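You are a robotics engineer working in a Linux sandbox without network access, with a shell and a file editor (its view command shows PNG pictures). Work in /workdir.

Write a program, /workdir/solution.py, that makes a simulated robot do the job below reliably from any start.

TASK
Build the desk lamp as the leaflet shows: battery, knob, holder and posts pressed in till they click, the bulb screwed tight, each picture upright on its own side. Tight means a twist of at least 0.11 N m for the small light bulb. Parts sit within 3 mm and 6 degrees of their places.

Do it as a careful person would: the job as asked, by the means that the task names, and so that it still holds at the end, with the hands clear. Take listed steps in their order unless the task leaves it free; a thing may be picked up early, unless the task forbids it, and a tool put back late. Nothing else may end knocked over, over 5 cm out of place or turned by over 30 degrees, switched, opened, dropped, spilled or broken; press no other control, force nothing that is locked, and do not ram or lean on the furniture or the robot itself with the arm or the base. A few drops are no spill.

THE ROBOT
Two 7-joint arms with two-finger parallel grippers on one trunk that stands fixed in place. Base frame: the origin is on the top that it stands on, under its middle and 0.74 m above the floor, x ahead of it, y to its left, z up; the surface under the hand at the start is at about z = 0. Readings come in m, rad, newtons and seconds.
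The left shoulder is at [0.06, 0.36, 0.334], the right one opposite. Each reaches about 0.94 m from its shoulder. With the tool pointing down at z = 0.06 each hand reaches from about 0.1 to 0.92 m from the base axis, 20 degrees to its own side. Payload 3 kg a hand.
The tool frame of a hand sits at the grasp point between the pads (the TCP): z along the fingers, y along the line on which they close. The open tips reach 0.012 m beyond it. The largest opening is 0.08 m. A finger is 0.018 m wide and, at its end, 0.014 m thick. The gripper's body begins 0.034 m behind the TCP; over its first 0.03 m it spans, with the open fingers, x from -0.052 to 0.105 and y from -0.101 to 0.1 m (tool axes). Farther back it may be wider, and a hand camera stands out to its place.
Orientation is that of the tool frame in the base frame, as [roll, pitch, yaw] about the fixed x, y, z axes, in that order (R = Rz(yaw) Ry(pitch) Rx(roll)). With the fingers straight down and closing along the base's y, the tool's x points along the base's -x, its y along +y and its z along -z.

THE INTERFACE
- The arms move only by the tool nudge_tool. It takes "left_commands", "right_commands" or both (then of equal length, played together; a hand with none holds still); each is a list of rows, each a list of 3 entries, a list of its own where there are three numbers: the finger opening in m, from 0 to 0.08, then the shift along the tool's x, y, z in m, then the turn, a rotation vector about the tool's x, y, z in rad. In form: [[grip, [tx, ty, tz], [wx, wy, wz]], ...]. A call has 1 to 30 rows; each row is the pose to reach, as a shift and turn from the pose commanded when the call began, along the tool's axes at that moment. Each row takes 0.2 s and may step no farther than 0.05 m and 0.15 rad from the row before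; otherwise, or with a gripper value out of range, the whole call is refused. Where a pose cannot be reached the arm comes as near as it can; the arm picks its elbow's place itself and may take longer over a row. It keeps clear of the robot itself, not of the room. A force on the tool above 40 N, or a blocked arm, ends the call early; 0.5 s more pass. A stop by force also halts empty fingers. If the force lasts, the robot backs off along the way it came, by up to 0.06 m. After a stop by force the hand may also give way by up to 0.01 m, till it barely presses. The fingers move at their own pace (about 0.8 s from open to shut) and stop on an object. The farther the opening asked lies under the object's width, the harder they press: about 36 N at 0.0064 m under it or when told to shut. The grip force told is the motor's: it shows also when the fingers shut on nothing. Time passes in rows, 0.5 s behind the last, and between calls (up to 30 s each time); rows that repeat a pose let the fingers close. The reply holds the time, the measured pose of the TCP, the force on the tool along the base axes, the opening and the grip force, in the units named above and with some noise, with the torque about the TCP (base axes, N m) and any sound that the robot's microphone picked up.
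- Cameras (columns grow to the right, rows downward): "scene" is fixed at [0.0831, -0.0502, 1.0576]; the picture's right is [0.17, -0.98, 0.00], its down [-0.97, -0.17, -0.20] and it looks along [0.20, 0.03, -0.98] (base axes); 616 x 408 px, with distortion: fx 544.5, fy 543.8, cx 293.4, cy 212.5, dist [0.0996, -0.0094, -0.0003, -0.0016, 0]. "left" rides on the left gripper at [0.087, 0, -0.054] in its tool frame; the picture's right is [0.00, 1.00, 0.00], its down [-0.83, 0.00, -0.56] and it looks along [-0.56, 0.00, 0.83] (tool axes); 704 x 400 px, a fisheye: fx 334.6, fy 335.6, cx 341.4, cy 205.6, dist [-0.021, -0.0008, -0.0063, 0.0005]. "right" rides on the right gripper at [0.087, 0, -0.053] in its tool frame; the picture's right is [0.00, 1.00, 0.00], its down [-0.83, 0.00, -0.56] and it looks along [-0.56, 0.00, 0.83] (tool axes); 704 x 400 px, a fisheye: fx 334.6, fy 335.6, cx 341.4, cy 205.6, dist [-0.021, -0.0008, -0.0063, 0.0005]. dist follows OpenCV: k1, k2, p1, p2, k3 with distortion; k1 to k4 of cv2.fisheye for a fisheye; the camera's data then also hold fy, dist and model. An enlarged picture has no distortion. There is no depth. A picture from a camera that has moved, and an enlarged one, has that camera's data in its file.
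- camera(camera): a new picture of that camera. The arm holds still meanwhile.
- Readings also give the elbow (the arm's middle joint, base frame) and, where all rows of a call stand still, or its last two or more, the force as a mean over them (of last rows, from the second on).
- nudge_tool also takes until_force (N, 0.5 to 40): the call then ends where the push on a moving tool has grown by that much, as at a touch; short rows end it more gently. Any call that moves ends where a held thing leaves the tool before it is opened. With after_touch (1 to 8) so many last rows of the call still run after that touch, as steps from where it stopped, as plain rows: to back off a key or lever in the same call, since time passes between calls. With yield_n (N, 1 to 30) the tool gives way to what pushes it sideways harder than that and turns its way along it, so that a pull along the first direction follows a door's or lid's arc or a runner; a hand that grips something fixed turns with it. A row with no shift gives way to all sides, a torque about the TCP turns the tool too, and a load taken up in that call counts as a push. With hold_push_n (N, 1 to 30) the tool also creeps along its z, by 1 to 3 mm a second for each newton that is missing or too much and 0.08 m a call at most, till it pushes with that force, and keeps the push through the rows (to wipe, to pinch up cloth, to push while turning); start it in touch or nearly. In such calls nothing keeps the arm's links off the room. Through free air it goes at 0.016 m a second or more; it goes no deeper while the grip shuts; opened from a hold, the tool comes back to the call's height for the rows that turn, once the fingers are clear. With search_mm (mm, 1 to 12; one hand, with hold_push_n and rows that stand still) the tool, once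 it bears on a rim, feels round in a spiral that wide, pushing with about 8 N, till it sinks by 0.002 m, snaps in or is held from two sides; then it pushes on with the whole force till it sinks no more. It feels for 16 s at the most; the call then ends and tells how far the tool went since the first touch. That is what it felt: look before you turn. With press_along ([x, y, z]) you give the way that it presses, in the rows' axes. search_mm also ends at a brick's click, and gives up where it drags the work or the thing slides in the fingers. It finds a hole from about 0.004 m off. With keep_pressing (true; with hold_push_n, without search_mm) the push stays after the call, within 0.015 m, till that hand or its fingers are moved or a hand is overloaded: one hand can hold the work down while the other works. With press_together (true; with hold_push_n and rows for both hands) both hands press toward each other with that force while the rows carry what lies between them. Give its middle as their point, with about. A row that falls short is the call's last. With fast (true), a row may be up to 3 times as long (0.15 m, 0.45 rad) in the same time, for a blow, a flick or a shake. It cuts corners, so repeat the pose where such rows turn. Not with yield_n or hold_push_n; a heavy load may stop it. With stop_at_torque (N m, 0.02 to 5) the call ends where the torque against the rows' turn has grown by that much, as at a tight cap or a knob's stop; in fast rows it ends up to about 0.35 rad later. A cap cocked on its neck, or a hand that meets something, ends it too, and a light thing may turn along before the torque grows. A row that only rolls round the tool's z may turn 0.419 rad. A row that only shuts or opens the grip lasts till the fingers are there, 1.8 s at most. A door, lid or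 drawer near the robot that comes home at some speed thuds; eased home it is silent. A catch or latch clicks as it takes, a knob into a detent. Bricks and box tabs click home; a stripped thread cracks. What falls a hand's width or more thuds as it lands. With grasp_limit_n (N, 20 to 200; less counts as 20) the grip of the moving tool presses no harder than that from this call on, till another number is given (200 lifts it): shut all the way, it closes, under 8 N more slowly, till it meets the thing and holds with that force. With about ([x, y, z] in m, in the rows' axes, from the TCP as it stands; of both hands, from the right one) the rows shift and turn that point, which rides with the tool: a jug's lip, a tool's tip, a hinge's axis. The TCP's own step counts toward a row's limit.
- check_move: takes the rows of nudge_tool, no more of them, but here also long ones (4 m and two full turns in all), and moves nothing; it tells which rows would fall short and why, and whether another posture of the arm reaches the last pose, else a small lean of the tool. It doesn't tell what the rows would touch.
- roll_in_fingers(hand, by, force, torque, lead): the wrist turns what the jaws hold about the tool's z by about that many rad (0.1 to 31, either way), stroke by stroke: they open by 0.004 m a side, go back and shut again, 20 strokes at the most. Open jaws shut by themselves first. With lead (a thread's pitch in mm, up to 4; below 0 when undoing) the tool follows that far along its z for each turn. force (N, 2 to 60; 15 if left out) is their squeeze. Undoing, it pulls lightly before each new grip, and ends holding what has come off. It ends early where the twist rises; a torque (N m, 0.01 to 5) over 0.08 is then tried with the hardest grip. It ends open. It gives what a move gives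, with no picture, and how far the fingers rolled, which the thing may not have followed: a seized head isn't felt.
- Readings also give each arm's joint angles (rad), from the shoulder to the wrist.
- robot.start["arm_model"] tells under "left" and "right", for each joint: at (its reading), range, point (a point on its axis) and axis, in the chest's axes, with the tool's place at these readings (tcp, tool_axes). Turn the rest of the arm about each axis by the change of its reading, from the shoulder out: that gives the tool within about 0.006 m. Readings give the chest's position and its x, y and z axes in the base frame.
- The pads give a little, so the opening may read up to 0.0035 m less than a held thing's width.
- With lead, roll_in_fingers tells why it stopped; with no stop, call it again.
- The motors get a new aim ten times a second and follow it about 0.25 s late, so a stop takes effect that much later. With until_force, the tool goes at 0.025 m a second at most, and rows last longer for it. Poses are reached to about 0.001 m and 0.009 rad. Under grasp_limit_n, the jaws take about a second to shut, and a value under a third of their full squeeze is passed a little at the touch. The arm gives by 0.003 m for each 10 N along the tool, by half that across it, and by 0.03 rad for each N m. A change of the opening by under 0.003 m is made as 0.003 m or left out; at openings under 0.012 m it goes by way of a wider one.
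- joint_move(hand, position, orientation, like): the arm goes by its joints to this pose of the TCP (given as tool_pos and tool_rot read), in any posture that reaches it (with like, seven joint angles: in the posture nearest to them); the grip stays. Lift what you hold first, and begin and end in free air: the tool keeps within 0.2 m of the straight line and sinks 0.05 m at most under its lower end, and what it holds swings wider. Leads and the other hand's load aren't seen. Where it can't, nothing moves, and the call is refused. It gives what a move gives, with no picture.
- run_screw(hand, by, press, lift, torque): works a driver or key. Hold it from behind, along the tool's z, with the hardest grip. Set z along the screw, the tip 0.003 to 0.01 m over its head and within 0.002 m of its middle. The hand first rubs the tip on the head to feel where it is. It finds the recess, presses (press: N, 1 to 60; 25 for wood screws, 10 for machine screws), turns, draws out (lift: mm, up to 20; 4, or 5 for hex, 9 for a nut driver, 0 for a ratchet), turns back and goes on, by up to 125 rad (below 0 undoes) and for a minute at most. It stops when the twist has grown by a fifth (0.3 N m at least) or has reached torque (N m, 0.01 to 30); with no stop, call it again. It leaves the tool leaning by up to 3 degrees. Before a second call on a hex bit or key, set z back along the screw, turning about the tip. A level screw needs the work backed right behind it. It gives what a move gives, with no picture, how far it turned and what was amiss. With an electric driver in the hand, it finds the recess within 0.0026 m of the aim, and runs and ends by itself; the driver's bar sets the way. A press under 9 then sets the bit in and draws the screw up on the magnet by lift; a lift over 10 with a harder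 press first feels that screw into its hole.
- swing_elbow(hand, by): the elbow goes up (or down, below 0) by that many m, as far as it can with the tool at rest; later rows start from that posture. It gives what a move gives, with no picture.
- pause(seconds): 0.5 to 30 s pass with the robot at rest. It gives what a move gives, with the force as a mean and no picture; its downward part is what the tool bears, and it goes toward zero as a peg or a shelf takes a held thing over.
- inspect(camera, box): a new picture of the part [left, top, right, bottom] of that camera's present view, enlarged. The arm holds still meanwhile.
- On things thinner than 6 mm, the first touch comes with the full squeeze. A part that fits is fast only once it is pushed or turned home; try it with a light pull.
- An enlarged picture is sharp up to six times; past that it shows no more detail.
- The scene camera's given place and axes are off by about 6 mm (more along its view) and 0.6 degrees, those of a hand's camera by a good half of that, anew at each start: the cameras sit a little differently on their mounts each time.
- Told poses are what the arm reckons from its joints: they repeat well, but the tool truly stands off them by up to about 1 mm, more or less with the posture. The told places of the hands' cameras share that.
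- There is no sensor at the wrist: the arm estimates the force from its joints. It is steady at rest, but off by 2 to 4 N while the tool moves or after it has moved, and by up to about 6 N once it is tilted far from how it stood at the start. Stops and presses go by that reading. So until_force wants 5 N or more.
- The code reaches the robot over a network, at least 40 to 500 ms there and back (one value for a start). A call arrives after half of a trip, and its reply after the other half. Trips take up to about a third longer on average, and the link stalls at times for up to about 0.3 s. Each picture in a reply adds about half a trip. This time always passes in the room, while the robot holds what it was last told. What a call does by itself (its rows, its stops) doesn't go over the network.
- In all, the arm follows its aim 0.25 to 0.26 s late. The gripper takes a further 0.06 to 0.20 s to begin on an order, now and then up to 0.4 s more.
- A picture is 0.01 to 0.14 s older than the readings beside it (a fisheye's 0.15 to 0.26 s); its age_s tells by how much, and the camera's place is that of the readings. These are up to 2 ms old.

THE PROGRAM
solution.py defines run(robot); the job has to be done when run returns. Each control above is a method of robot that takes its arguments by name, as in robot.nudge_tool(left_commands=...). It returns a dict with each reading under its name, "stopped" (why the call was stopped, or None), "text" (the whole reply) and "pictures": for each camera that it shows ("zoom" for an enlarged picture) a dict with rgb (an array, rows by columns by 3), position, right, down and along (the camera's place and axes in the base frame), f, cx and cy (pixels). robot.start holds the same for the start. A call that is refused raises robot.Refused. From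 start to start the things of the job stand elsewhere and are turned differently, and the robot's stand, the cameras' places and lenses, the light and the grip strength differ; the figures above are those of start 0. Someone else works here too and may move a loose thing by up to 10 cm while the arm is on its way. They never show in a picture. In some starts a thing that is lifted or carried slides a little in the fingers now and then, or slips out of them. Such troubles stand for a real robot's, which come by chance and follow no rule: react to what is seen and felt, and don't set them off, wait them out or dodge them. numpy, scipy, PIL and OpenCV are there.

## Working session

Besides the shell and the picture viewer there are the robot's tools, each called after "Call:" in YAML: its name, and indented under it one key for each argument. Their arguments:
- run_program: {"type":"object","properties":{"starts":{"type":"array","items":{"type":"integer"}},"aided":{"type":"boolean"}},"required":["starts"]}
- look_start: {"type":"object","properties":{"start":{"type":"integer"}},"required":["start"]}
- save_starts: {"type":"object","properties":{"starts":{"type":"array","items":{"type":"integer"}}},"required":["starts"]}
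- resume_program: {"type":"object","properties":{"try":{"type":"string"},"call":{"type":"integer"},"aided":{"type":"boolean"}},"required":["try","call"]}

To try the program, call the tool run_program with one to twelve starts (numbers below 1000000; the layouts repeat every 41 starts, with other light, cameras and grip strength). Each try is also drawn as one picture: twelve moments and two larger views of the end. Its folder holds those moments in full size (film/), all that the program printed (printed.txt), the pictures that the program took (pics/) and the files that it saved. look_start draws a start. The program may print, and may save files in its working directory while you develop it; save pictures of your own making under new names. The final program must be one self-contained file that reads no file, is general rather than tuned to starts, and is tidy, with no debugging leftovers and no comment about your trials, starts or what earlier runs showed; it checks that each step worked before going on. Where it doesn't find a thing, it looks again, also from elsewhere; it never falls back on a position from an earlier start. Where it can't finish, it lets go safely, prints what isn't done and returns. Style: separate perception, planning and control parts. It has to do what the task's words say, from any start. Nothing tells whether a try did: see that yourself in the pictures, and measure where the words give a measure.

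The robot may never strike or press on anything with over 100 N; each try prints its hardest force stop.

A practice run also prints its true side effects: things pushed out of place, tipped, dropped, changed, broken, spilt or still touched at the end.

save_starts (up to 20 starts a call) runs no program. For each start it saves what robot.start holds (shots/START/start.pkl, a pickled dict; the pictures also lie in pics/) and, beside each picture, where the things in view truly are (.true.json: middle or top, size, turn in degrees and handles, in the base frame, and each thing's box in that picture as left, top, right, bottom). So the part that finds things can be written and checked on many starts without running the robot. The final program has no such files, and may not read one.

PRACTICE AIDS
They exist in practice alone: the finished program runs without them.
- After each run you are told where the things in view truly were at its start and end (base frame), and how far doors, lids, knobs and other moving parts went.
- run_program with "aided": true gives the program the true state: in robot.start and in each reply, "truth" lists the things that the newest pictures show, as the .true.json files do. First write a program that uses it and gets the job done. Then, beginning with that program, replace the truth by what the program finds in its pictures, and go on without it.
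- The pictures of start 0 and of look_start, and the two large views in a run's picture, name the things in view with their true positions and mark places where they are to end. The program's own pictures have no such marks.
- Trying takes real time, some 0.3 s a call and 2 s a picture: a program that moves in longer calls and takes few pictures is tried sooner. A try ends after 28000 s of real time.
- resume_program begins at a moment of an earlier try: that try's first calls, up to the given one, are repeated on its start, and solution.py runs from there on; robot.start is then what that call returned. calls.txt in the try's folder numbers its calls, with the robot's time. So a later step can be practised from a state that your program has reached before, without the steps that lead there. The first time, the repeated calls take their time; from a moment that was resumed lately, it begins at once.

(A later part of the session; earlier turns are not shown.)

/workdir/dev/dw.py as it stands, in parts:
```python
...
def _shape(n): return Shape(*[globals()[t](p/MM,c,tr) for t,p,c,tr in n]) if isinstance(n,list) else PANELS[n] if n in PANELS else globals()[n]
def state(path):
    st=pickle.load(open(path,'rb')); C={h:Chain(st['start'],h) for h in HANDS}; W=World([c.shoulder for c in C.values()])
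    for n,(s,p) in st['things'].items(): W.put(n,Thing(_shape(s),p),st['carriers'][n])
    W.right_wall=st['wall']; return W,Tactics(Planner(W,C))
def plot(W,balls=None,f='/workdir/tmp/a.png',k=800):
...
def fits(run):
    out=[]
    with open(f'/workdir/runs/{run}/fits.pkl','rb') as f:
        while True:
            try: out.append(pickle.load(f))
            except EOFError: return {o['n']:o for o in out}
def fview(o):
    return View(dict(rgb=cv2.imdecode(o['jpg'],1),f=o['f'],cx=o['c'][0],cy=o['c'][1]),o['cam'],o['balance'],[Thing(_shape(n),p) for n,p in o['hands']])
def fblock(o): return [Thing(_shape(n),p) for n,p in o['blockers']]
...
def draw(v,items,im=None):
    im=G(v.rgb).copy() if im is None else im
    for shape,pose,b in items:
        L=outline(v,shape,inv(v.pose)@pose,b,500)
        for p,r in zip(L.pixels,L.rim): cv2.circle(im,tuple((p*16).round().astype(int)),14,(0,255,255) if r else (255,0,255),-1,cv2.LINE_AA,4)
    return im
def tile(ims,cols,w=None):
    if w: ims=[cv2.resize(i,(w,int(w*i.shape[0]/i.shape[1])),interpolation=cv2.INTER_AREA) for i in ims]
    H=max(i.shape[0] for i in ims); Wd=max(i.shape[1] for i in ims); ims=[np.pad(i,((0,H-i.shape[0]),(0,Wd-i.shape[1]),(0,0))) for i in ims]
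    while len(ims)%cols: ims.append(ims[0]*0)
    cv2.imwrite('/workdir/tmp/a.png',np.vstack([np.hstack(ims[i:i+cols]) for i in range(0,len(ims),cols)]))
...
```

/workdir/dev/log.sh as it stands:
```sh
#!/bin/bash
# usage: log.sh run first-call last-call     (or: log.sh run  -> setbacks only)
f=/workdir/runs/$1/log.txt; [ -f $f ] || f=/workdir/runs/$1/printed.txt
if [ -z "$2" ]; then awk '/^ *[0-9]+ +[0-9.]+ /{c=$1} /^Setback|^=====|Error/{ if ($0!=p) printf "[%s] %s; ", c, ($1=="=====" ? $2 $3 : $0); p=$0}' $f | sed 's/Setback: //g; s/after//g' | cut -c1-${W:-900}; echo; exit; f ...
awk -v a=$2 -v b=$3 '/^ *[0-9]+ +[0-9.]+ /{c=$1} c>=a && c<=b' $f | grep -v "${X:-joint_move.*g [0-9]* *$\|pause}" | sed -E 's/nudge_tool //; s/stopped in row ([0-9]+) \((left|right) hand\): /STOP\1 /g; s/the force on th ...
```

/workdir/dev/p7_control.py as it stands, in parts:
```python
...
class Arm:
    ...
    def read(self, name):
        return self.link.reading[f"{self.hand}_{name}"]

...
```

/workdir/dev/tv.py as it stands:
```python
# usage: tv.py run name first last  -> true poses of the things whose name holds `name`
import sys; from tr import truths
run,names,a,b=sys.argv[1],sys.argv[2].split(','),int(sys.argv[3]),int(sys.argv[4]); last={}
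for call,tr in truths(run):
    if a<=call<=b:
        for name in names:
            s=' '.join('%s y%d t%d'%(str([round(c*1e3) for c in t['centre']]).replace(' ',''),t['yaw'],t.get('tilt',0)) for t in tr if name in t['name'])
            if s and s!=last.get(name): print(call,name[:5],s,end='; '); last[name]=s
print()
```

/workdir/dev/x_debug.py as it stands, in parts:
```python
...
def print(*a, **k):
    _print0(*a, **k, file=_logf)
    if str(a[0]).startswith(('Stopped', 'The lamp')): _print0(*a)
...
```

```bash
cd /workdir/dev; W=150 ./log.sh 028_start14 210 330 | grep -v "travel\|home_in" | head -70; python3 tv.py 028_start14 "bulb" 210 420 | cut -c1-1200
```

```text
 fit 31 (call 211) locate BASE match 0.83 moved [-0.15 -0.1 -0.1 1.4 -0.6 3.8]
 fit 32 (call 212) confirm HOLDER match 0.69 moved [0.05 0.0 0.2 -1.5 -1.2 -0.4 ]
===== bulb after call 212 cpu 65 real 504
 218 412.5 pick right [204.5 35.1 73.2] F [-0.5 -0.6 -1.1] Mz 0.06 w 59.7 g 0 rows 1 [0. 0. 0. -0. 0. -0.] 
 fit 33 (call 220) locate BULB match 0.72 moved [-0.45 1.5 -0.4 0.2 -1.2 21.1]
 222 417.1 pick right [204.1 37.6 73.4] F [-0.1 -0.5 -0.9] Mz 0.07 w 59.7 g 0 rows 1 [0. 0. 0. 0. -0. 0.] 
 fit 34 (call 224) locate BULB match 0.73 moved [0. 0.15 0.0 0.0 -0.9 1.8]
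 225 420.6 close_on right [204.1 37.8 48.5] F [1.4 0.3 0.4] Mz 0.23 w 24.6 g 0 rows 1 [-0.22 -0.1 24.7 -0.4 1.0 -6.0] {'uf': 8.0} 
 227 424.1 close_on right [203.8 37.9 13.6] F [-0.8 -1.4 1.1] Mz -0.03 w 24.6 g 0 rows 2 [-0.14 -0.1 35.0 0.5 1.0 2.9] {'uf': 8.0} 
 228 425.3 close_on right [203.8 37.8 13.6] F [-0.7 -1.3 1.2] Mz -0.04 w 12.6 g 28 rows 1 [-0. 0. 0. 0. -0. 0.] 
 230 428.1 pick right [203.6 37.8 58.2] F [-1.2 0.2 -1.7] Mz -0.11 w 12.6 g 28 rows 4 [0.14 -0. -45. 0. -0. 0. ] 
 234 435.5 hand_over right [482.3 -78.9 206. ] F [-0.5 -0.2 1.2] Mz -0.24 w 12.3 g 28 rows 3 [-0.34 0.1 59.9 -2.9 1.3 0.7] 
 237 441.0 hand_over left [426. -36.6 273.6] F [-1.8 -1. 0.3] Mz 0.03 w 60.3 g 0 rows 1 [0. 0. 0. 0. 0. 0.] 
 fit 35 (call 239) gauge BULB match 0.49 moved [-0.16 0.0 0.8 0.0 12.4 -3.4]
 fit 36 (call 240) taker BULB match 0.55 moved [-0.3 0.14 -1.8 0.1 35.0 -3.0]
 241 445.7 close_on left [439.4 -45. 254.1] F [-2.7 -0.8 -0.2] Mz 0.17 w 46.2 g 0 rows 1 [2.39 -0.4 24.7 -6.1 -50.6 -1.3] {'uf': 8.0} 
 243 449.1 close_on left [459.1 -59.7 229.7] F [-2.1 0.6 -0.1] Mz -0.09 w 46.2 g 0 rows 2 [0.21 -0.1 34.7 -1.1 -6.8 -4.4] {'uf': 8.0} 
 244 451.0 close_on left [459.4 -59.2 229.8] F [-1.1 -0.5 0.7] Mz 0.08 w 33.0 g 28 rows 1 [-0. 0. 0. -0. 0. 0.] 
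 246 453.5 let_go right [482.1 -79. 206. ] F [0.1 -0.9 0.9] Mz -0.10 w 23.4 g 0 rows 1 [0. 0. 0. 0. 0. 0.] 
 247 454.8 let_go right [482.7 -120.1 249.5] F [-1.3 0.1 0.4] Mz 0.00 w 23.4 g 0 rows 3 [0. 0. -60. 0. 0. 0.] 
 fit 37 (call 253) locate BASE match 0.84 moved [0.11 -0.0 -0.1 -0.2 -1.3 -0.3]
 fit 38 (call 254) gauge BULB match 0.69 moved [0.18 -0.1 0.4 -1.1 0.2 0.4]
 255 477.9 line_up left [365.4 65.7 108.2] F [-0.5 -1.8 0.8] Mz 0.00 w 33.0 g 28 rows 1 [0.33 0.1 18.2 2.8 -2.6 2.0] {'uf': 8.0} 
 fit 39 (call 257) locate BASE match 0.87 moved [0.1 -0.08 0. -0.9 -0.9 -0.1 ]
 fit 40 (call 258) gauge BULB match 0.68 moved [-0.06 -0. 0.0 0.8 2.5 0.8]
 259 481.6 line_up left [366.3 65.2 100.6] F [0.1 1.1 1.2] Mz 0.11 w 33.0 g 28 rows 1 [0.39 0.1 8.0 -5.0 -1.2 1.3] {'uf': 8.0} 
 270 498.6 lower left [365.7 65.2 84.7] F [0.5 0.8 2.1] Mz 0.02 w 33.0 g 28 rows 12 [0.19 -0.0 19. -0. -0. 0. ] {'uf': 8.0} STOP9 force
 272 500.9 relax left [365.7 65.2 84.7] F [0.6 0.9 1.8] Mz 0.02 w 33.0 g 28 rows 1 [-0. 0. 0. -0. -2. -0.] 
 273 502.1 let_go left [365.7 65.2 84.7] F [1.1 0.5 1.6] Mz 0.03 w 44.1 g 0 rows 1 [0. 0. 0. 0. -0. 0.] 
 274 503.5 let_go left [365.1 65.3 144.8] F [-0.9 -1.3 -0.1] Mz -0.01 w 44.1 g 0 rows 3 [-0.96 0.0 -59.9 0. -0. 0. ] 
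 276 505.7 return_to left [366.2 65.4 144.3] F [-1.3 -1. -0.5] Mz -0.02 w 44.1 g 0 rows 1 [0.48 -0.1 -0.0 0. -0. 0. ] 
 fit 41 (call 278) locate BASE match 0.78 moved [-0.21 0.3 -0.0 0.1 -0.7 1.4]
 279 508.6 screw left [365.8 65.9 118.7] F [-0.3 -0.7 1.8] Mz 0.06 w 50.1 g 0 rows 2 [-0.16 -0.4 25.8 0.4 16. 0. ] 
 281 512.3 straddle_globe left [365.4 65.7 78.4] F [-0.6 0.4 1.4] Mz 0.07 w 50.1 g 0 rows 2 [-0.31 0.2 40.1 -0.4 -4. 0. ] {'uf': 16.0} 
 282 513.5 straddle_globe left [365.7 65.9 78.4] F [-0.8 0.4 0.6] Mz 0.11 w 50.1 g 0 rows 2 [0. 0. 0. -0. -0. -100.] 
 284 515.7 straddle_globe left [365.5 65.8 78.4] F [-0.9 0.4 0.4] Mz 0.11 w 50.1 g 0 rows 1 [0.02 -0.0 -0.2 0.4 -2. -3. ] 
 285 521.0 roll left roll_in_fi [365.4 65.7 78.3] F [0.5 -0.3 1. ] Mz 0.05 w 51.6 g 0 {'by': 0.1, 'torque': 0.11, 'lead': 2.8} {'fingers rolled': 0.10
 287 523.3 straddle_globe left [364.9 65.4 79.2] F [0.4 0.4 2.2] Mz 0.05 w 51.6 g 0 rows 1 [0.05 -0.2 -0.3 3.5 4. 0.0] {'uf': 16.0} 
 288 524.5 straddle_globe left [365.1 65.6 79.1] F [0.2 -0.9 1.5] Mz 0.09 w 51.6 g 0 rows 2 [-0. -0. -0. 0. -0. -100.] 
 290 526.7 straddle_globe left [366.1 66.7 78.5] F [0.8 0.1 1.9] Mz 0.20 w 51.6 g 0 rows 1 [0.35 -0.5 0.4 0.6 -5. -2. ] 
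 291 531.8 roll left roll_in_fi [366. 66.3 78.8] F [-0.5 0.6 1.7] Mz 0.17 w 51.3 g 0 {'by': 0.1, 'torque': 0.11, 'lead': 2.8} {'fingers rolled': 0.105
 293 534.0 straddle_globe left [365.1 66.2 78.9] F [-0.9 0.3 0.9] Mz 0.21 w 51.3 g 0 rows 1 [-0.26 0.6 0.1 -5.5 2. -0.0] {'uf': 16.0} 
 294 535.2 straddle_globe left [365. 66. 78.8] F [0.6 0.9 1. ] Mz 0.20 w 51.3 g 0 rows 2 [0. 0. 0. -0. -0. -100.] 
 296 537.5 straddle_globe left [366.1 65.7 78.4] F [0.4 -1.3 1.2] Mz 0.09 w 51.3 g 0 rows 1 [0.51 0.0 0.1 1.5 -2. -1. ] 
 297 542.8 roll left roll_in_fi [365.8 65.3 78.2] F [-0.2 0. 0.6] Mz 0.06 w 51.3 g 0 {'by': 0.1, 'torque': 0.11, 'lead': 2.8} {'fingers rolled': 0.105
 299 545.1 straddle_globe left [366. 66.3 78.2] F [-0.1 0.2 0.4] Mz 0.02 w 51.3 g 0 rows 1 [-0.5 -0.35 -0.4 3.5 7. 0.0] {'uf': 16.0} 
 300 546.3 straddle_globe left [365.8 66.1 78.8] F [0.3 0. 0.9] Mz 0.07 w 51.3 g 0 rows 2 [-0. 0. 0. 0. -0. -100.] 
 302 548.5 straddle_globe left [365.8 66.2 78.3] F [0. 0.1 0.9] Mz 0.14 w 51.3 g 0 rows 1 [-0.09 0.4 -0.3 -1.5 -2. -2. ] 
 303 553.9 roll left roll_in_fi [365.8 66.3 78.6] F [-1. -1.4 0.6] Mz -0.11 w 51.6 g 0 {'by': 0.1, 'torque': 0.11, 'lead': 2.8} {'fingers rolled': 0.1
 305 556.1 straddle_globe left [364.8 65.2 78.5] F [-0.3 0.4 -0.3] Mz -0.13 w 51.6 g 0 rows 1 [-0. 0.51 -0.0 -1.5 -2. 0. ] {'uf': 16.0} 
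 306 557.3 straddle_globe left [365. 65.5 78.4] F [-1. -0.3 0.7] Mz 0.11 w 51.6 g 0 rows 2 [0. -0. 0. -0. -0. -100.] 
 308 559.6 straddle_globe left [366.1 65.5 79.4] F [-1.1 0.3 1. ] Mz 0.01 w 51.6 g 0 rows 1 [0.36 -0.5 -0.2 -2.5 -2. -2. ] 
 309 565.0 roll left roll_in_fi [366. 65.4 79.2] F [0.3 0.8 0.6] Mz 0.04 w 51.3 g 0 {'by': 0.1, 'torque': 0.11, 'lead': 2.8} {'fingers rolled': 0.105,
 311 567.2 straddle_globe left [365.8 66.1 78.2] F [-0.5 0.7 0.1] Mz 0.11 w 51.3 g 0 rows 1 [-0.61 -0.1 0.5 3.5 5. 0.0] {'uf': 16.0} 
 312 568.4 straddle_globe left [365.4 66.4 78.1] F [-0.8 -0.4 0.5] Mz 0.23 w 51.3 g 0 rows 2 [-0. -0. -0. -0. -0. -101.] 
 314 570.7 straddle_globe left [365.1 65.1 78.8] F [-0.2 -0.3 1.4] Mz 0.14 w 51.3 g 0 rows 1 [0.41 0.3 -0.5 -1.5 -2. -1. ] 
 315 576.0 roll left roll_in_fi [365.1 65.2 78.7] F [0.4 0.5 1.1] Mz 0.10 w 51.3 g 0 {'by': 0.1, 'torque': 0.11, 'lead': 2.8} {'fingers rolled': 0.105
 317 578.3 straddle_globe left [366.4 66.4 78.7] F [-0.3 -0.6 1.1] Mz 0.11 w 51.3 g 0 rows 1 [0.07 -0.7 0.0 -1.5 -2. 0. ] {'uf': 16.0} 
 318 579.5 straddle_globe left [366.1 66.1 78.6] F [-0.6 -0.3 1. ] Mz 0.15 w 51.3 g 0 rows 2 [0. -0. 0. -0. -0. -100.] 
 320 581.7 straddle_globe left [365.1 66.1 78.8] F [-0.6 -0.3 1.7] Mz 0.16 w 51.3 g 0 rows 1 [-0.37 0.5 -0.0 -1.5 -2. -2. ] 
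 321 587.1 roll left roll_in_fi [365.2 66. 78.8] F [0.3 0.5 1.4] Mz 0.03 w 51.6 g 0 {'by': 0.1, 'torque': 0.11, 'lead': 2.8} {'fingers rolled': 0.105,
 323 589.3 straddle_globe left [365.8 66.3 78.8] F [-0.4 0.4 2.2] Mz -0.01 w 51.6 g 0 rows 1 [0.38 -0.0 0.1 1.5 5. 0. ] {'uf': 16.0} 
 324 590.5 straddle_globe left [365.7 66.2 78.7] F [-0.8 -0.7 0.9] Mz -0.01 w 51.6 g 0 rows 2 [0. 0. -0. 0. 0. -100.] 
 326 592.8 straddle_globe left [365.8 65.3 78.4] F [-1. 0.9 0.1] Mz 0.03 w 51.6 g 0 rows 1 [-0.05 0.5 0.0 5.5 -7. -0.0] 
 327 598.2 roll left roll_in_fi [365.8 65.4 78.3] F [-1.3 0. -0.1] Mz 0.06 w 51.6 g 0 {'by': 0.1, 'torque': 0.11, 'lead': 2.8} {'fingers rolled': 0.10
 329 600.4 straddle_globe left [365.7 65.5 78.4] F [-0.7 -0.7 0. ] Mz 0.12 w 51.6 g 0 rows 1 [-0.44 -0.2 -0.3 -2.5 9. -0.0] {'uf': 16.0} 
 330 601.6 straddle_globe left [364.8 65.6 78.3] F [0.6 -0.3 0.6] Mz -0.04 w 51.6 g 0 rows 2 [0. 0. 0. -0. 0. -101.] 
210 bulb [365,66,28] y92 t0 [182,36,14] y69 t75; 228 bulb [365,66,28] y92 t0 [181,36,14] y69 t76; 230 bulb [365,66,28] y92 t0 [181,35,58] y69 t76; 231 bulb [365,66,28] y92 t0 [182,36,99] y69 t76; 232 bulb [365,66,28] y92 t0 [470,-107,262] y-49 t46; 234 bulb [365,66,28] y92 t0 [469,-66,218] y-48 t46; 244 bulb [365,66,28] y92 t0 [468,-66,218] y-48 t46; 249 bulb [365,66,28] y92 t0 [488,-7,264] y-104 t38; 250 bulb [365,66,28] y92 t0 [365,66,230] y175 t0; 251 bulb [365,66,28] y92 t0 [365,66,110] y175 t0; 255 bulb [365,66,28] y92 t0 [365,66,92] y175 t1; 259 bulb [365,66,28] y92 t0 [366,66,84] y174 t1; 260 bulb [365,66,28] y92 t0 [365,66,84] y174 t1; 261 bulb [365,66,28] y92 t0 [364,66,84] y175 t1; 262 bulb [365,66,28] y92 t0 [365,66,78] y175 t1; 264 bulb [365,66,28] y92 t0 [365,67,78] y175 t1; 266 bulb [365,66,28] y92 t0 [366,66,78] y175 t1; 268 bulb [365,66,28]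 y92 t0 [365,66,78] y175 t1; 270 bulb [365,66,28] y92 t0 [365,66,68] y175 t1; 273 bulb [365,66,28] y92 t0 [365,66,68] y175 t0; 285 bulb [365,66,28] y92 t0 [365,66,68] y169 t0; 291 bulb [365,66,28] y92 t1 [365,66,68] y164 t1; 297 bulb [365,66,28] y92 t0 [365,66,68] y158 t0; 303 bulb [365,66,28] y92 t1 [365,66,68] y152 t1; 309 bulb 
```

```bash
cd /workdir/dev; cat p5_plan.py
```

```text
# ======================================================================================
# Planning: the robot's body, the room it has, postures and routes
# ======================================================================================

def spheres(first, last, radius, count):
    """A row of spheres (x, y, z, radius) from one point to another, given in mm."""
    return np.c_[np.linspace(first, last, count), np.full(count, radius)] * MM


def finger_spheres(opening):
    one = np.vstack([spheres((x, y, 7), (x, y, -6), 5, 3) for x in (-4.2, 4.2) for y in (5, 9)]
                    + [spheres((x, 15, -14), (x, 21, -33), 7, 4) for x in (-4, 4)])
    one[:, 1] += opening / 2
    return np.vstack([one, one * (1, -1, 1, 1)])


PALM_SPHERES = np.vstack(
    [spheres((x, -91, -47), (x, 91, -47), 14, 15) for x in (-7, 7)]
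    + [spheres((0, -83, z), (0, 83, z), 24, 9) for z in (-62, -84)]
    + [spheres((-41, y, -60), (-41, y, -79), 14, 3) for y in (-6, 6)]
    + [spheres((88, y, -55), (95, y, -62), 21, 2) for y in (-3, 3)]
    + [spheres((30, 0, -94), (72, 0, -71), 10, 5), spheres((0, -76, -122), (0, 76, -122), 30, 7),
       spheres((0, 0, -135), (0, 0, -240), 50, 5)])


def hand_spheres(opening):
    return np.vstack([finger_spheres(opening), PALM_SPHERES])


def thing_spheres(thing):
    """Spheres that fill a thing's bulk."""
    parts = []
    for corners in thing.shape.bulk:
        low, high = corners.min(0), corners.max(0)
        radius = (high - low).min() / 2
        grid = [np.linspace(a + radius, b - radius, 1 + math.ceil((b - a - 2 * radius) / max(radius, 0.012) - 1e-6))
                for a, b in zip(low, high)]
        centres = apply(thing.pose, np.stack(np.meshgrid(*grid), -1).reshape(-1, 3))
        parts.append(np.c_[centres, np.full(len(centres), 1.2 * radius)])
    return np.vstack(parts)


def carry(poses, balls):
    """Spheres given in a frame, for each of that frame's poses: n x spheres x 4."""
    centres = balls[:, :3] @ poses[:, :3, :3].transpose(0, 2, 1) + poses[:, None, :3, 3]
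    return np.concatenate([centres, np.broadcast_to(balls[:, 3:], centres.shape[:2] + (1,))], 2)


def room_to_boxes(balls, boxes, enough=0.05):
    """For each set of spheres the least distance to the boxes (pose, corners), up to `enough`."""
    flat = balls.reshape(-1, 4)
    low, high = flat[:, :3] - flat[:, 3:] - enough, flat[:, :3] + flat[:, 3:] + enough
    room = np.full(len(flat), enough)
    for pose, corners in boxes:
        placed = apply(pose, corners)
        near = np.flatnonzero(low[:, 2] < placed[:, 2].max())
        near = near[((low[near] < placed.max(0)) & (high[near] > placed.min(0))).all(1)]
        local = apply(inv(pose), flat[near, :3])
        beyond = np.maximum(corners.min(0) - local, local - corners.max(0))
        distance = np.linalg.norm(np.maximum(beyond, 0), axis=1) + np.minimum(beyond.max(1), 0)
        room[near] = np.minimum(room[near], distance - flat[near, 3])
    return room.reshape(balls.shape[:2]).min(1)


def room_between(a, b):
    """For each pair of sets of spheres (or one set against many) the least distance."""
    square = ((a[..., :3] ** 2).sum(-1)[..., None] + (b[..., :3] ** 2).sum(-1)[..., None, :]
              - 2 * a[..., :3] @ np.swapaxes(b[..., :3], -1, -2))
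    return (np.sqrt(np.maximum(square, 0)) - a[..., 3:] - b[..., None, :, 3]).min((-1, -2))


class Chain:
    """Kinematics and bulk of one arm, from the model that the robot tells."""

    ELBOW_ROLLS = (0.0, 0.5, -0.5, 1.0, -1.0)
    JOINT_MARGIN = 0.07

    def __init__(self, start, hand):
        model = start["arm_model"][hand]
        chest = np.array(start["chest position"])
        self.at = np.array(model["at"])
        self.low, self.high = np.array(model["range"]).T
        self.points = np.array(model["point"]) + chest
        self.axes = unit(np.array(model["axis"]))
        self.tool = shift(*(np.array(model["tcp"]) + chest))
        self.tool[:3, :3] = Rotation.from_matrix(np.array(model["tool_axes"]).T).as_matrix()
        self.cross = np.cross(np.eye(3), self.axes[:, None, :])
        self.shoulder = self.points[0]
        self.link_of, self.balls = self._link_spheres()

    def _link_spheres(self):
        point, axis = self.points, self.axes
        inward = -np.sign(self.shoulder[1]) * axis[5]
        upper = unit(point[2] - point[1])
        fore = axis[4] * np.sign(axis[4] @ (point[4] - point[3]))
        knee = point[4] - fore * (fore @ (point[4] - point[3]))
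        rows = [(0, point[1] - 0.065 * axis[1], point[1] + 0.065 * axis[1], 0.07, 3),
                (1, point[1] + 0.08 * upper, point[2] - 0.05 * upper, 0.072, 3),
                (2, point[3] - 0.055 * axis[3], point[3] + 0.055 * axis[3], 0.074, 3),
                (3, knee + 0.04 * fore, knee + 0.19 * fore, 0.074, 3),
                (4, point[4] - 0.17 * fore + 0.045 * inward, point[4] + 0.085 * inward, 0.06, 4),
                (4, point[4] - 0.005 * inward, point[4] + 0.03 * inward, 0.066, 2)]
        return (np.concatenate([np.full(count, link) for link, _, _, _, count in rows]),
                np.vstack([np.c_[np.linspace(a, b, count), np.full(count, r)] for _, a, b, r, count in rows]))

    def links(self, q):
        """How each of the seven links is displaced at the postures q (n x 7): n x 7 x 4 x 4."""
        angle = (np.atleast_2d(q) - self.at)[..., None, None]
        rot = np.eye(3) + np.sin(angle) * self.cross + (1 - np.cos(angle)) * (self.cross @ self.cross)
        out = np.zeros(angle.shape[:2] + (4, 4))
        out[..., :3, :3] = rot
        out[..., :3, 3] = self.points - (rot @ self.points[..., None])[..., 0]
        out[..., 3, 3] = 1
        for j in range(1, 7):
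            out[:, j] = out[:, j - 1] @ out[:, j]
        return out

    def tool_at(self, q):
        return self.links(q)[:, 6] @ self.tool

    def spheres_at(self, q):
        links = self.links(q)[:, self.link_of]
        centres = (links[..., :3, :3] @ self.balls[:, :3, None])[..., 0] + links[..., :3, 3]
        return np.concatenate([centres, np.broadcast_to(self.balls[:, 3:], centres.shape[:2] + (1,))], 2)

    def solve(self, goals, seeds):
        """Postures for the tool poses, from the seeds and with their third joints kept; and which are valid."""
        q = np.array(np.broadcast_to(seeds, (len(goals), 7)))
        low, high = self.low + self.JOINT_MARGIN, self.high - self.JOINT_MARGIN
        todo = np.arange(len(q))
        for _ in range(25):
            links = self.links(q[todo])
            tool = links[:, 6] @ self.tool
            rot = Rotation.from_matrix(goals[todo, :3, :3] @ tool[:, :3, :3].transpose(0, 2, 1)).as_rotvec()
            miss = np.c_[goals[todo, :3, 3] - tool[:, :3, 3], 0.3 * rot]
            axes = (links[..., :3, :3] @ self.axes[..., None])[..., 0]
            points = (links[..., :3, :3] @ self.points[..., None])[..., 0] + links[..., :3, 3]
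            jac = np.concatenate([np.cross(axes, tool[:, None, :3, 3] - points), 0.3 * axes], 2)
            jac[:, 2] = 0
            step = (jac @ np.linalg.solve(jac.transpose(0, 2, 1) @ jac + 1e-4 * np.eye(6), miss[..., None]))[..., 0]
            q[todo] += step * np.minimum(1, 0.5 / (np.abs(step).max(1, keepdims=True) + 1e-9))
            q[:, :6] = np.clip(q[:, :6], low[:6], high[:6])
            todo = todo[np.linalg.norm(miss, axis=1) > 3e-4]
            if not len(todo):
                break
        valid = np.ones(len(q), bool)
        valid[todo] = False
        return q, valid

    def follow(self, paths, roll):
        """Postures along short tool paths (n x k x 4 x 4) with the given third joint; and which are valid."""
        away = paths[:, 0, :3, 3] - 0.2 * paths[:, 0, :3, 2] - self.shoulder
        q = np.tile([0.0, -0.1, roll, 2.3, 0.0, 0.95, 0.0], (len(paths), 1))
        q[:, 0] = self.axes[0, 2] * np.arctan2(away[:, 1], away[:, 0]) - 0.8 * roll
        twist = self.tool_at(q)[:, :3, :3].transpose(0, 2, 1) @ paths[:, 0, :3, :3]
        q[:, 6] = (self.axes[6] @ self.tool[:3, 2]) * np.arctan2(twist[:, 1, 0] - twist[:, 0, 1],
                                                                 twist[:, 0, 0] + twist[:, 1, 1])
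        postures, valid = np.zeros(paths.shape[:2] + (7,)), np.ones(len(paths), bool)
        middle = (self.low[6] + self.high[6]) / 2
        for k in range(paths.shape[1]):
            if valid.any():
                q[valid], valid[valid] = self.solve(paths[valid, k], q[valid])
            if k == 0:
                q[:, 6] = middle + (q[:, 6] - middle + math.pi) % (2 * math.pi) - math.pi
            postures[:, k] = q
        valid &= (np.abs(postures[..., 6] - middle) < self.high[6] - middle - 2 * self.JOINT_MARGIN).all(1)
        return postures, valid & (np.abs(np.diff(postures, axis=1)).max((1, 2), initial=0) < 0.9)

    def roll_to(self, q, angle):
        """The turn about the tool's z that brings the wrist to an angle from the middle of its range."""
        return angle - (self.axes[6] @ self.tool[:3, 2]) * (q[6] - (self.low[6] + self.high[6]) / 2)

    def strain(self, q):
        """How awkward postures are: near the joints' ends, or with the elbow or wrist rolled."""
        to_end = np.minimum(q - self.low, self.high - q)
        return np.maximum(0, 1 - to_end / 0.4).sum(-1) + 0.5 * np.abs(q[..., 2]) + 0.15 * np.abs(q[..., 4])


class World:
    """Where things are believed to be, by name, and the bounds of the work top.

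    `carriers` tells, for a part that sits in the stand, the rack or the base, which of them it moves with;
    `astray` names the things that have to be looked for again."""

    def __init__(self, shoulders):
        self.things, self.carriers, self.astray = {}, {}, set()
        self.right_wall, self.back_wall = -0.52, 0.75
        self.mounts = [box(100, 100, (0, 90)), box((-100, 84), 62, (88, 125)), box((-100, 28), 50, (0, 900)),
                       box((-250, 60), 260, (780, 1000))]
        self.mounts += [b + (x / MM, y / MM, 0) for x, y, _ in shoulders
                        for b in (box((-160, 72), 190, (0, 25)), box((-150, 66), 150, (0, 150)), box(120, 120, (0, 300)))]

    def put(self, name, thing, carrier=None):
        self.things[name], self.carriers[name] = thing, carrier

    def take(self, name):
        self.things.pop(name, None)
        self.carriers.pop(name, None)

    def riders(self, name):
        return [rider for rider, carrier in self.carriers.items() if carrier == name]

    def move(self, name, pose):
        motion = pose @ inv(self.things[name].pose)
        for each in (name, *self.riders(name)):
            self.things[each] = Thing(self.things[each].shape, motion @ self.things[each].pose)

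    def whole(self, name):
        """A thing with all that rides on it."""
        return joined(*[self.things[each] for each in (name, *self.riders(name))])

    def others(self, *names):
        return [thing for name, thing in self.things.items() if name not in names]

    def walls(self):
        return [(np.eye(4), box(4, (self.right_wall - 1, self.right_wall), 4)),
                (np.eye(4), box((self.back_wall, self.back_wall + 1), 4, 4))]

    def boxes(self, skip=()):
        return (self.walls() + [(np.eye(4), b * MM) for b in self.mounts]
                + [(thing.pose, b) for thing in self.others(*skip) for b in thing.shape.bulk])


@dataclass
class Route:
    """Straight up by `rise`, by the joints through the postures `stops`, then straight down by `fall`."""
    rise: float
    stops: list
    fall: float


def joint_span(a, b):
    """How far an arm goes between two postures; the wrist's joints count for less."""
    return np.abs((b - a) * (1, 1, 1, 1, 0.6, 0.6, 0.3)).max()


def detour(start, goal, free, lures):
    """Grows ways from both ends toward the postures `lures` till two of them meet; returns the stops, or None."""
    trees = [[start]], [[goal]]
    for lure, side in itertools.product(lures, (0, 1)):
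        way = min(trees[side], key=lambda way: joint_span(way[-1], lure))
        tip = way[-1] + (lure - way[-1]) * min(1, 0.3 / joint_span(way[-1], lure))
        if not free(way[-1], tip):
            continue
        trees[side].append([*way, tip])
        rest = min(trees[1 - side], key=lambda way: joint_span(way[-1], tip))
        if free(tip, rest[-1]):
            way, stops = [*way, tip, *rest[::-1]][::-1 if side else 1], []
            while len(way) > 1:
                way = way[next((k for k in range(len(way) - 1, 1, -1) if free(way[0], way[k])), 1):]
                stops.append(way[0])
            return stops
    return None


class Planner:
    """Judges tool poses and postures for one arm against the world and the other arm."""

    TABLE_GAP, CRUISING = 0.5 * MM, 0.185

    def __init__(self, world, chains):
        self.world, self.chains = world, chains
        self.homes = {hand: chain.follow((shift(0.33, 0.95 * chain.shoulder[1], 0.47) @ FINGERS_DOWN)[None, None], 0.0)[0][0, 0]
                      for hand, chain in chains.items()}

    def headroom(self, poses, balls):
        """How much lower than the tool poses a hand could go over the table."""
        placed = carry(poses, balls)
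        return (placed[..., 2] - 1.15 * placed[..., 3]).min(1) - self.TABLE_GAP

    def hand_room(self, poses, balls, skip=()):
        """The room round a hand at tool poses; below zero where it meets a thing or the table."""
        height = self.headroom(poses, balls)
        return np.where(height < 0, height, room_to_boxes(carry(poses, balls), self.world.boxes(skip)))

    def body(self, hand, q, balls):
        chain = self.chains[hand]
        return np.concatenate([chain.spheres_at(q), carry(chain.tool_at(q), balls)], 1)

    def arm_room(self, hand, q, other):
        """The room round an arm's links and wrist; `other` is the other arm's spheres, or None."""
        chain = self.chains[hand]
        body = self.body(hand, q, PALM_SPHERES[::2])
        links = body[:, :len(chain.balls)]
        room = np.minimum(room_to_boxes(links[:, chain.link_of >= 2], self.world.boxes()),
                          room_to_boxes(links, self.world.walls()))
        room = np.minimum(room, (links[..., 2] - links[..., 3]).min(1))
        room = np.minimum(room, room_between(body[:, len(chain.balls) - 2:], links[:, chain.link_of <= 1]))
        return room if other is None else np.minimum(room, room_between(body, other) - 0.01)

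    def postures(self, hand, paths, other=None):
        """The best postures along each short tool path, and their cost (infinite where there are none)."""
        chain = self.chains[hand]
        best, cost = np.zeros(paths.shape[:2] + (7,)), np.full(len(paths), np.inf)
        for roll in chain.ELBOW_ROLLS:
            todo = np.flatnonzero(cost > 0.5 * abs(roll) + 0.3)
            if not len(todo):
                break
            q, valid = chain.follow(paths[todo], roll)
            todo, q = todo[valid], q[valid]
            if len(todo):
                room = self.arm_room(hand, q.reshape(-1, 7), other).reshape(q.shape[:2]).min(1)
                price = np.where(room > 0.004, chain.strain(q).max(1) + np.maximum(0, 1 - room / 0.03), np.inf)
                better = price < cost[todo]
                best[todo[better]], cost[todo[better]] = q[better], price[better]
        return best, cost

    def route(self, hand, start, goal, balls, other):
        """A free way between two postures that passes high over the table, or None."""
        chain = self.chains[hand]

        def height(q):
            placed = carry(chain.tool_at(q), balls)
            return (placed[..., 2] - placed[..., 3]).min(1)

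        def room(q):
            placed = carry(chain.tool_at(q), balls)
            around = np.minimum(room_to_boxes(placed, self.world.boxes()), room_between(placed, other))
            return np.minimum(around, self.arm_room(hand, q, other) + 0.008)

        def column(q, up_to):
            """How far the tool can rise straight from a posture toward a height, and its posture there."""
            rises = np.arange(0, max(up_to - height(q)[0], 0) + 0.02, 0.02)
            raised, valid = chain.solve(np.array([shift(z=rise) for rise in rises]) @ chain.tool_at(q), q)
            rooms = room(raised)
            valid &= (rooms > min(rooms[0] - 0.003, 0.012)) & (np.abs(raised[:, 6] - q[6]) < 0.3)
            last = max(int(np.argmin(np.r_[valid, False])) - 1, 0)
            return float(rises[last]), raised[last]

        def judge(*ends):
            """A test for legs of a way between two postures, which allows for the little room that those may have."""
            had, floor = room(np.array(ends)), min(height(np.array(ends)).min(), self.CRUISING) - 0.03

            def free(a, b):
                q = np.linspace(a, b, 3 + int(joint_span(a, b) / 0.025))
                wanted = np.minimum(0.02, (had - 0.002 + 0.04 * np.abs(q[:, None] - ends).max(2)).min(1))
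                return (height(q) > floor).all() and (room(q) > wanted).all()
            return free

        if np.abs(goal - start).max() < 0.15 and judge(start, goal)(start, goal):
            return Route(0.0, [goal], 0.0)
        home = self.homes[hand]
        columns = [(*column(start, up_to), *column(goal, up_to)) for up_to in self.CRUISING + np.array([0, 0.09, 0.18, -0.1])]
        for via, (rise, first, fall, last) in itertools.product(([], [home]), columns):
            if all(map(judge(first, last), [first, *via], [*via, last])):
                return Route(rise, [*via, last], fall)
        scatter = np.random.default_rng(0).normal(size=(250, 7)) * (0.6, 0.5, 0.4, 0.5, 0.6, 0.5, 1.0)
        lures = np.clip((start + goal + home) / 3 + scatter, chain.low + 0.2, chain.high - 0.2)
        for rise, first, fall, last in columns[::3]:
            if stops := detour(first, last, judge(first, last), lures):
                return Route(rise, stops, fall)
        return None
```

```bash
cd /workdir/dev; cat > /tmp/t.py <<'E'
exec(open('dw.py').read().split("if __name__")[0])
W,T=state('/workdir/runs/028_start19/state_bulb.pkl')
print(W.right_wall)
a=plot(W,f=None)
F=fits('028_start17'); ims=[]
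for n in (124,126,128,130):
    o=F[n]; v=fview(o); ims.append(draw(v,[(_shape(o['shape']),o['pose'],fblock(o))]))
tile([cv2.resize(i,(400,400)) for i in ims],2); b=cv2.imread('/workdir/tmp/a.png')
a=a[:, 150:]; a=np.pad(a,((0,800-a.shape[0]),(0,0),(0,0)))
cv2.imwrite('/workdir/tmp/a.png',np.hstack([a,b]))
E
OMP_NUM_THREADS=1 python3 /tmp/t.py
```

```text
-0.625
```

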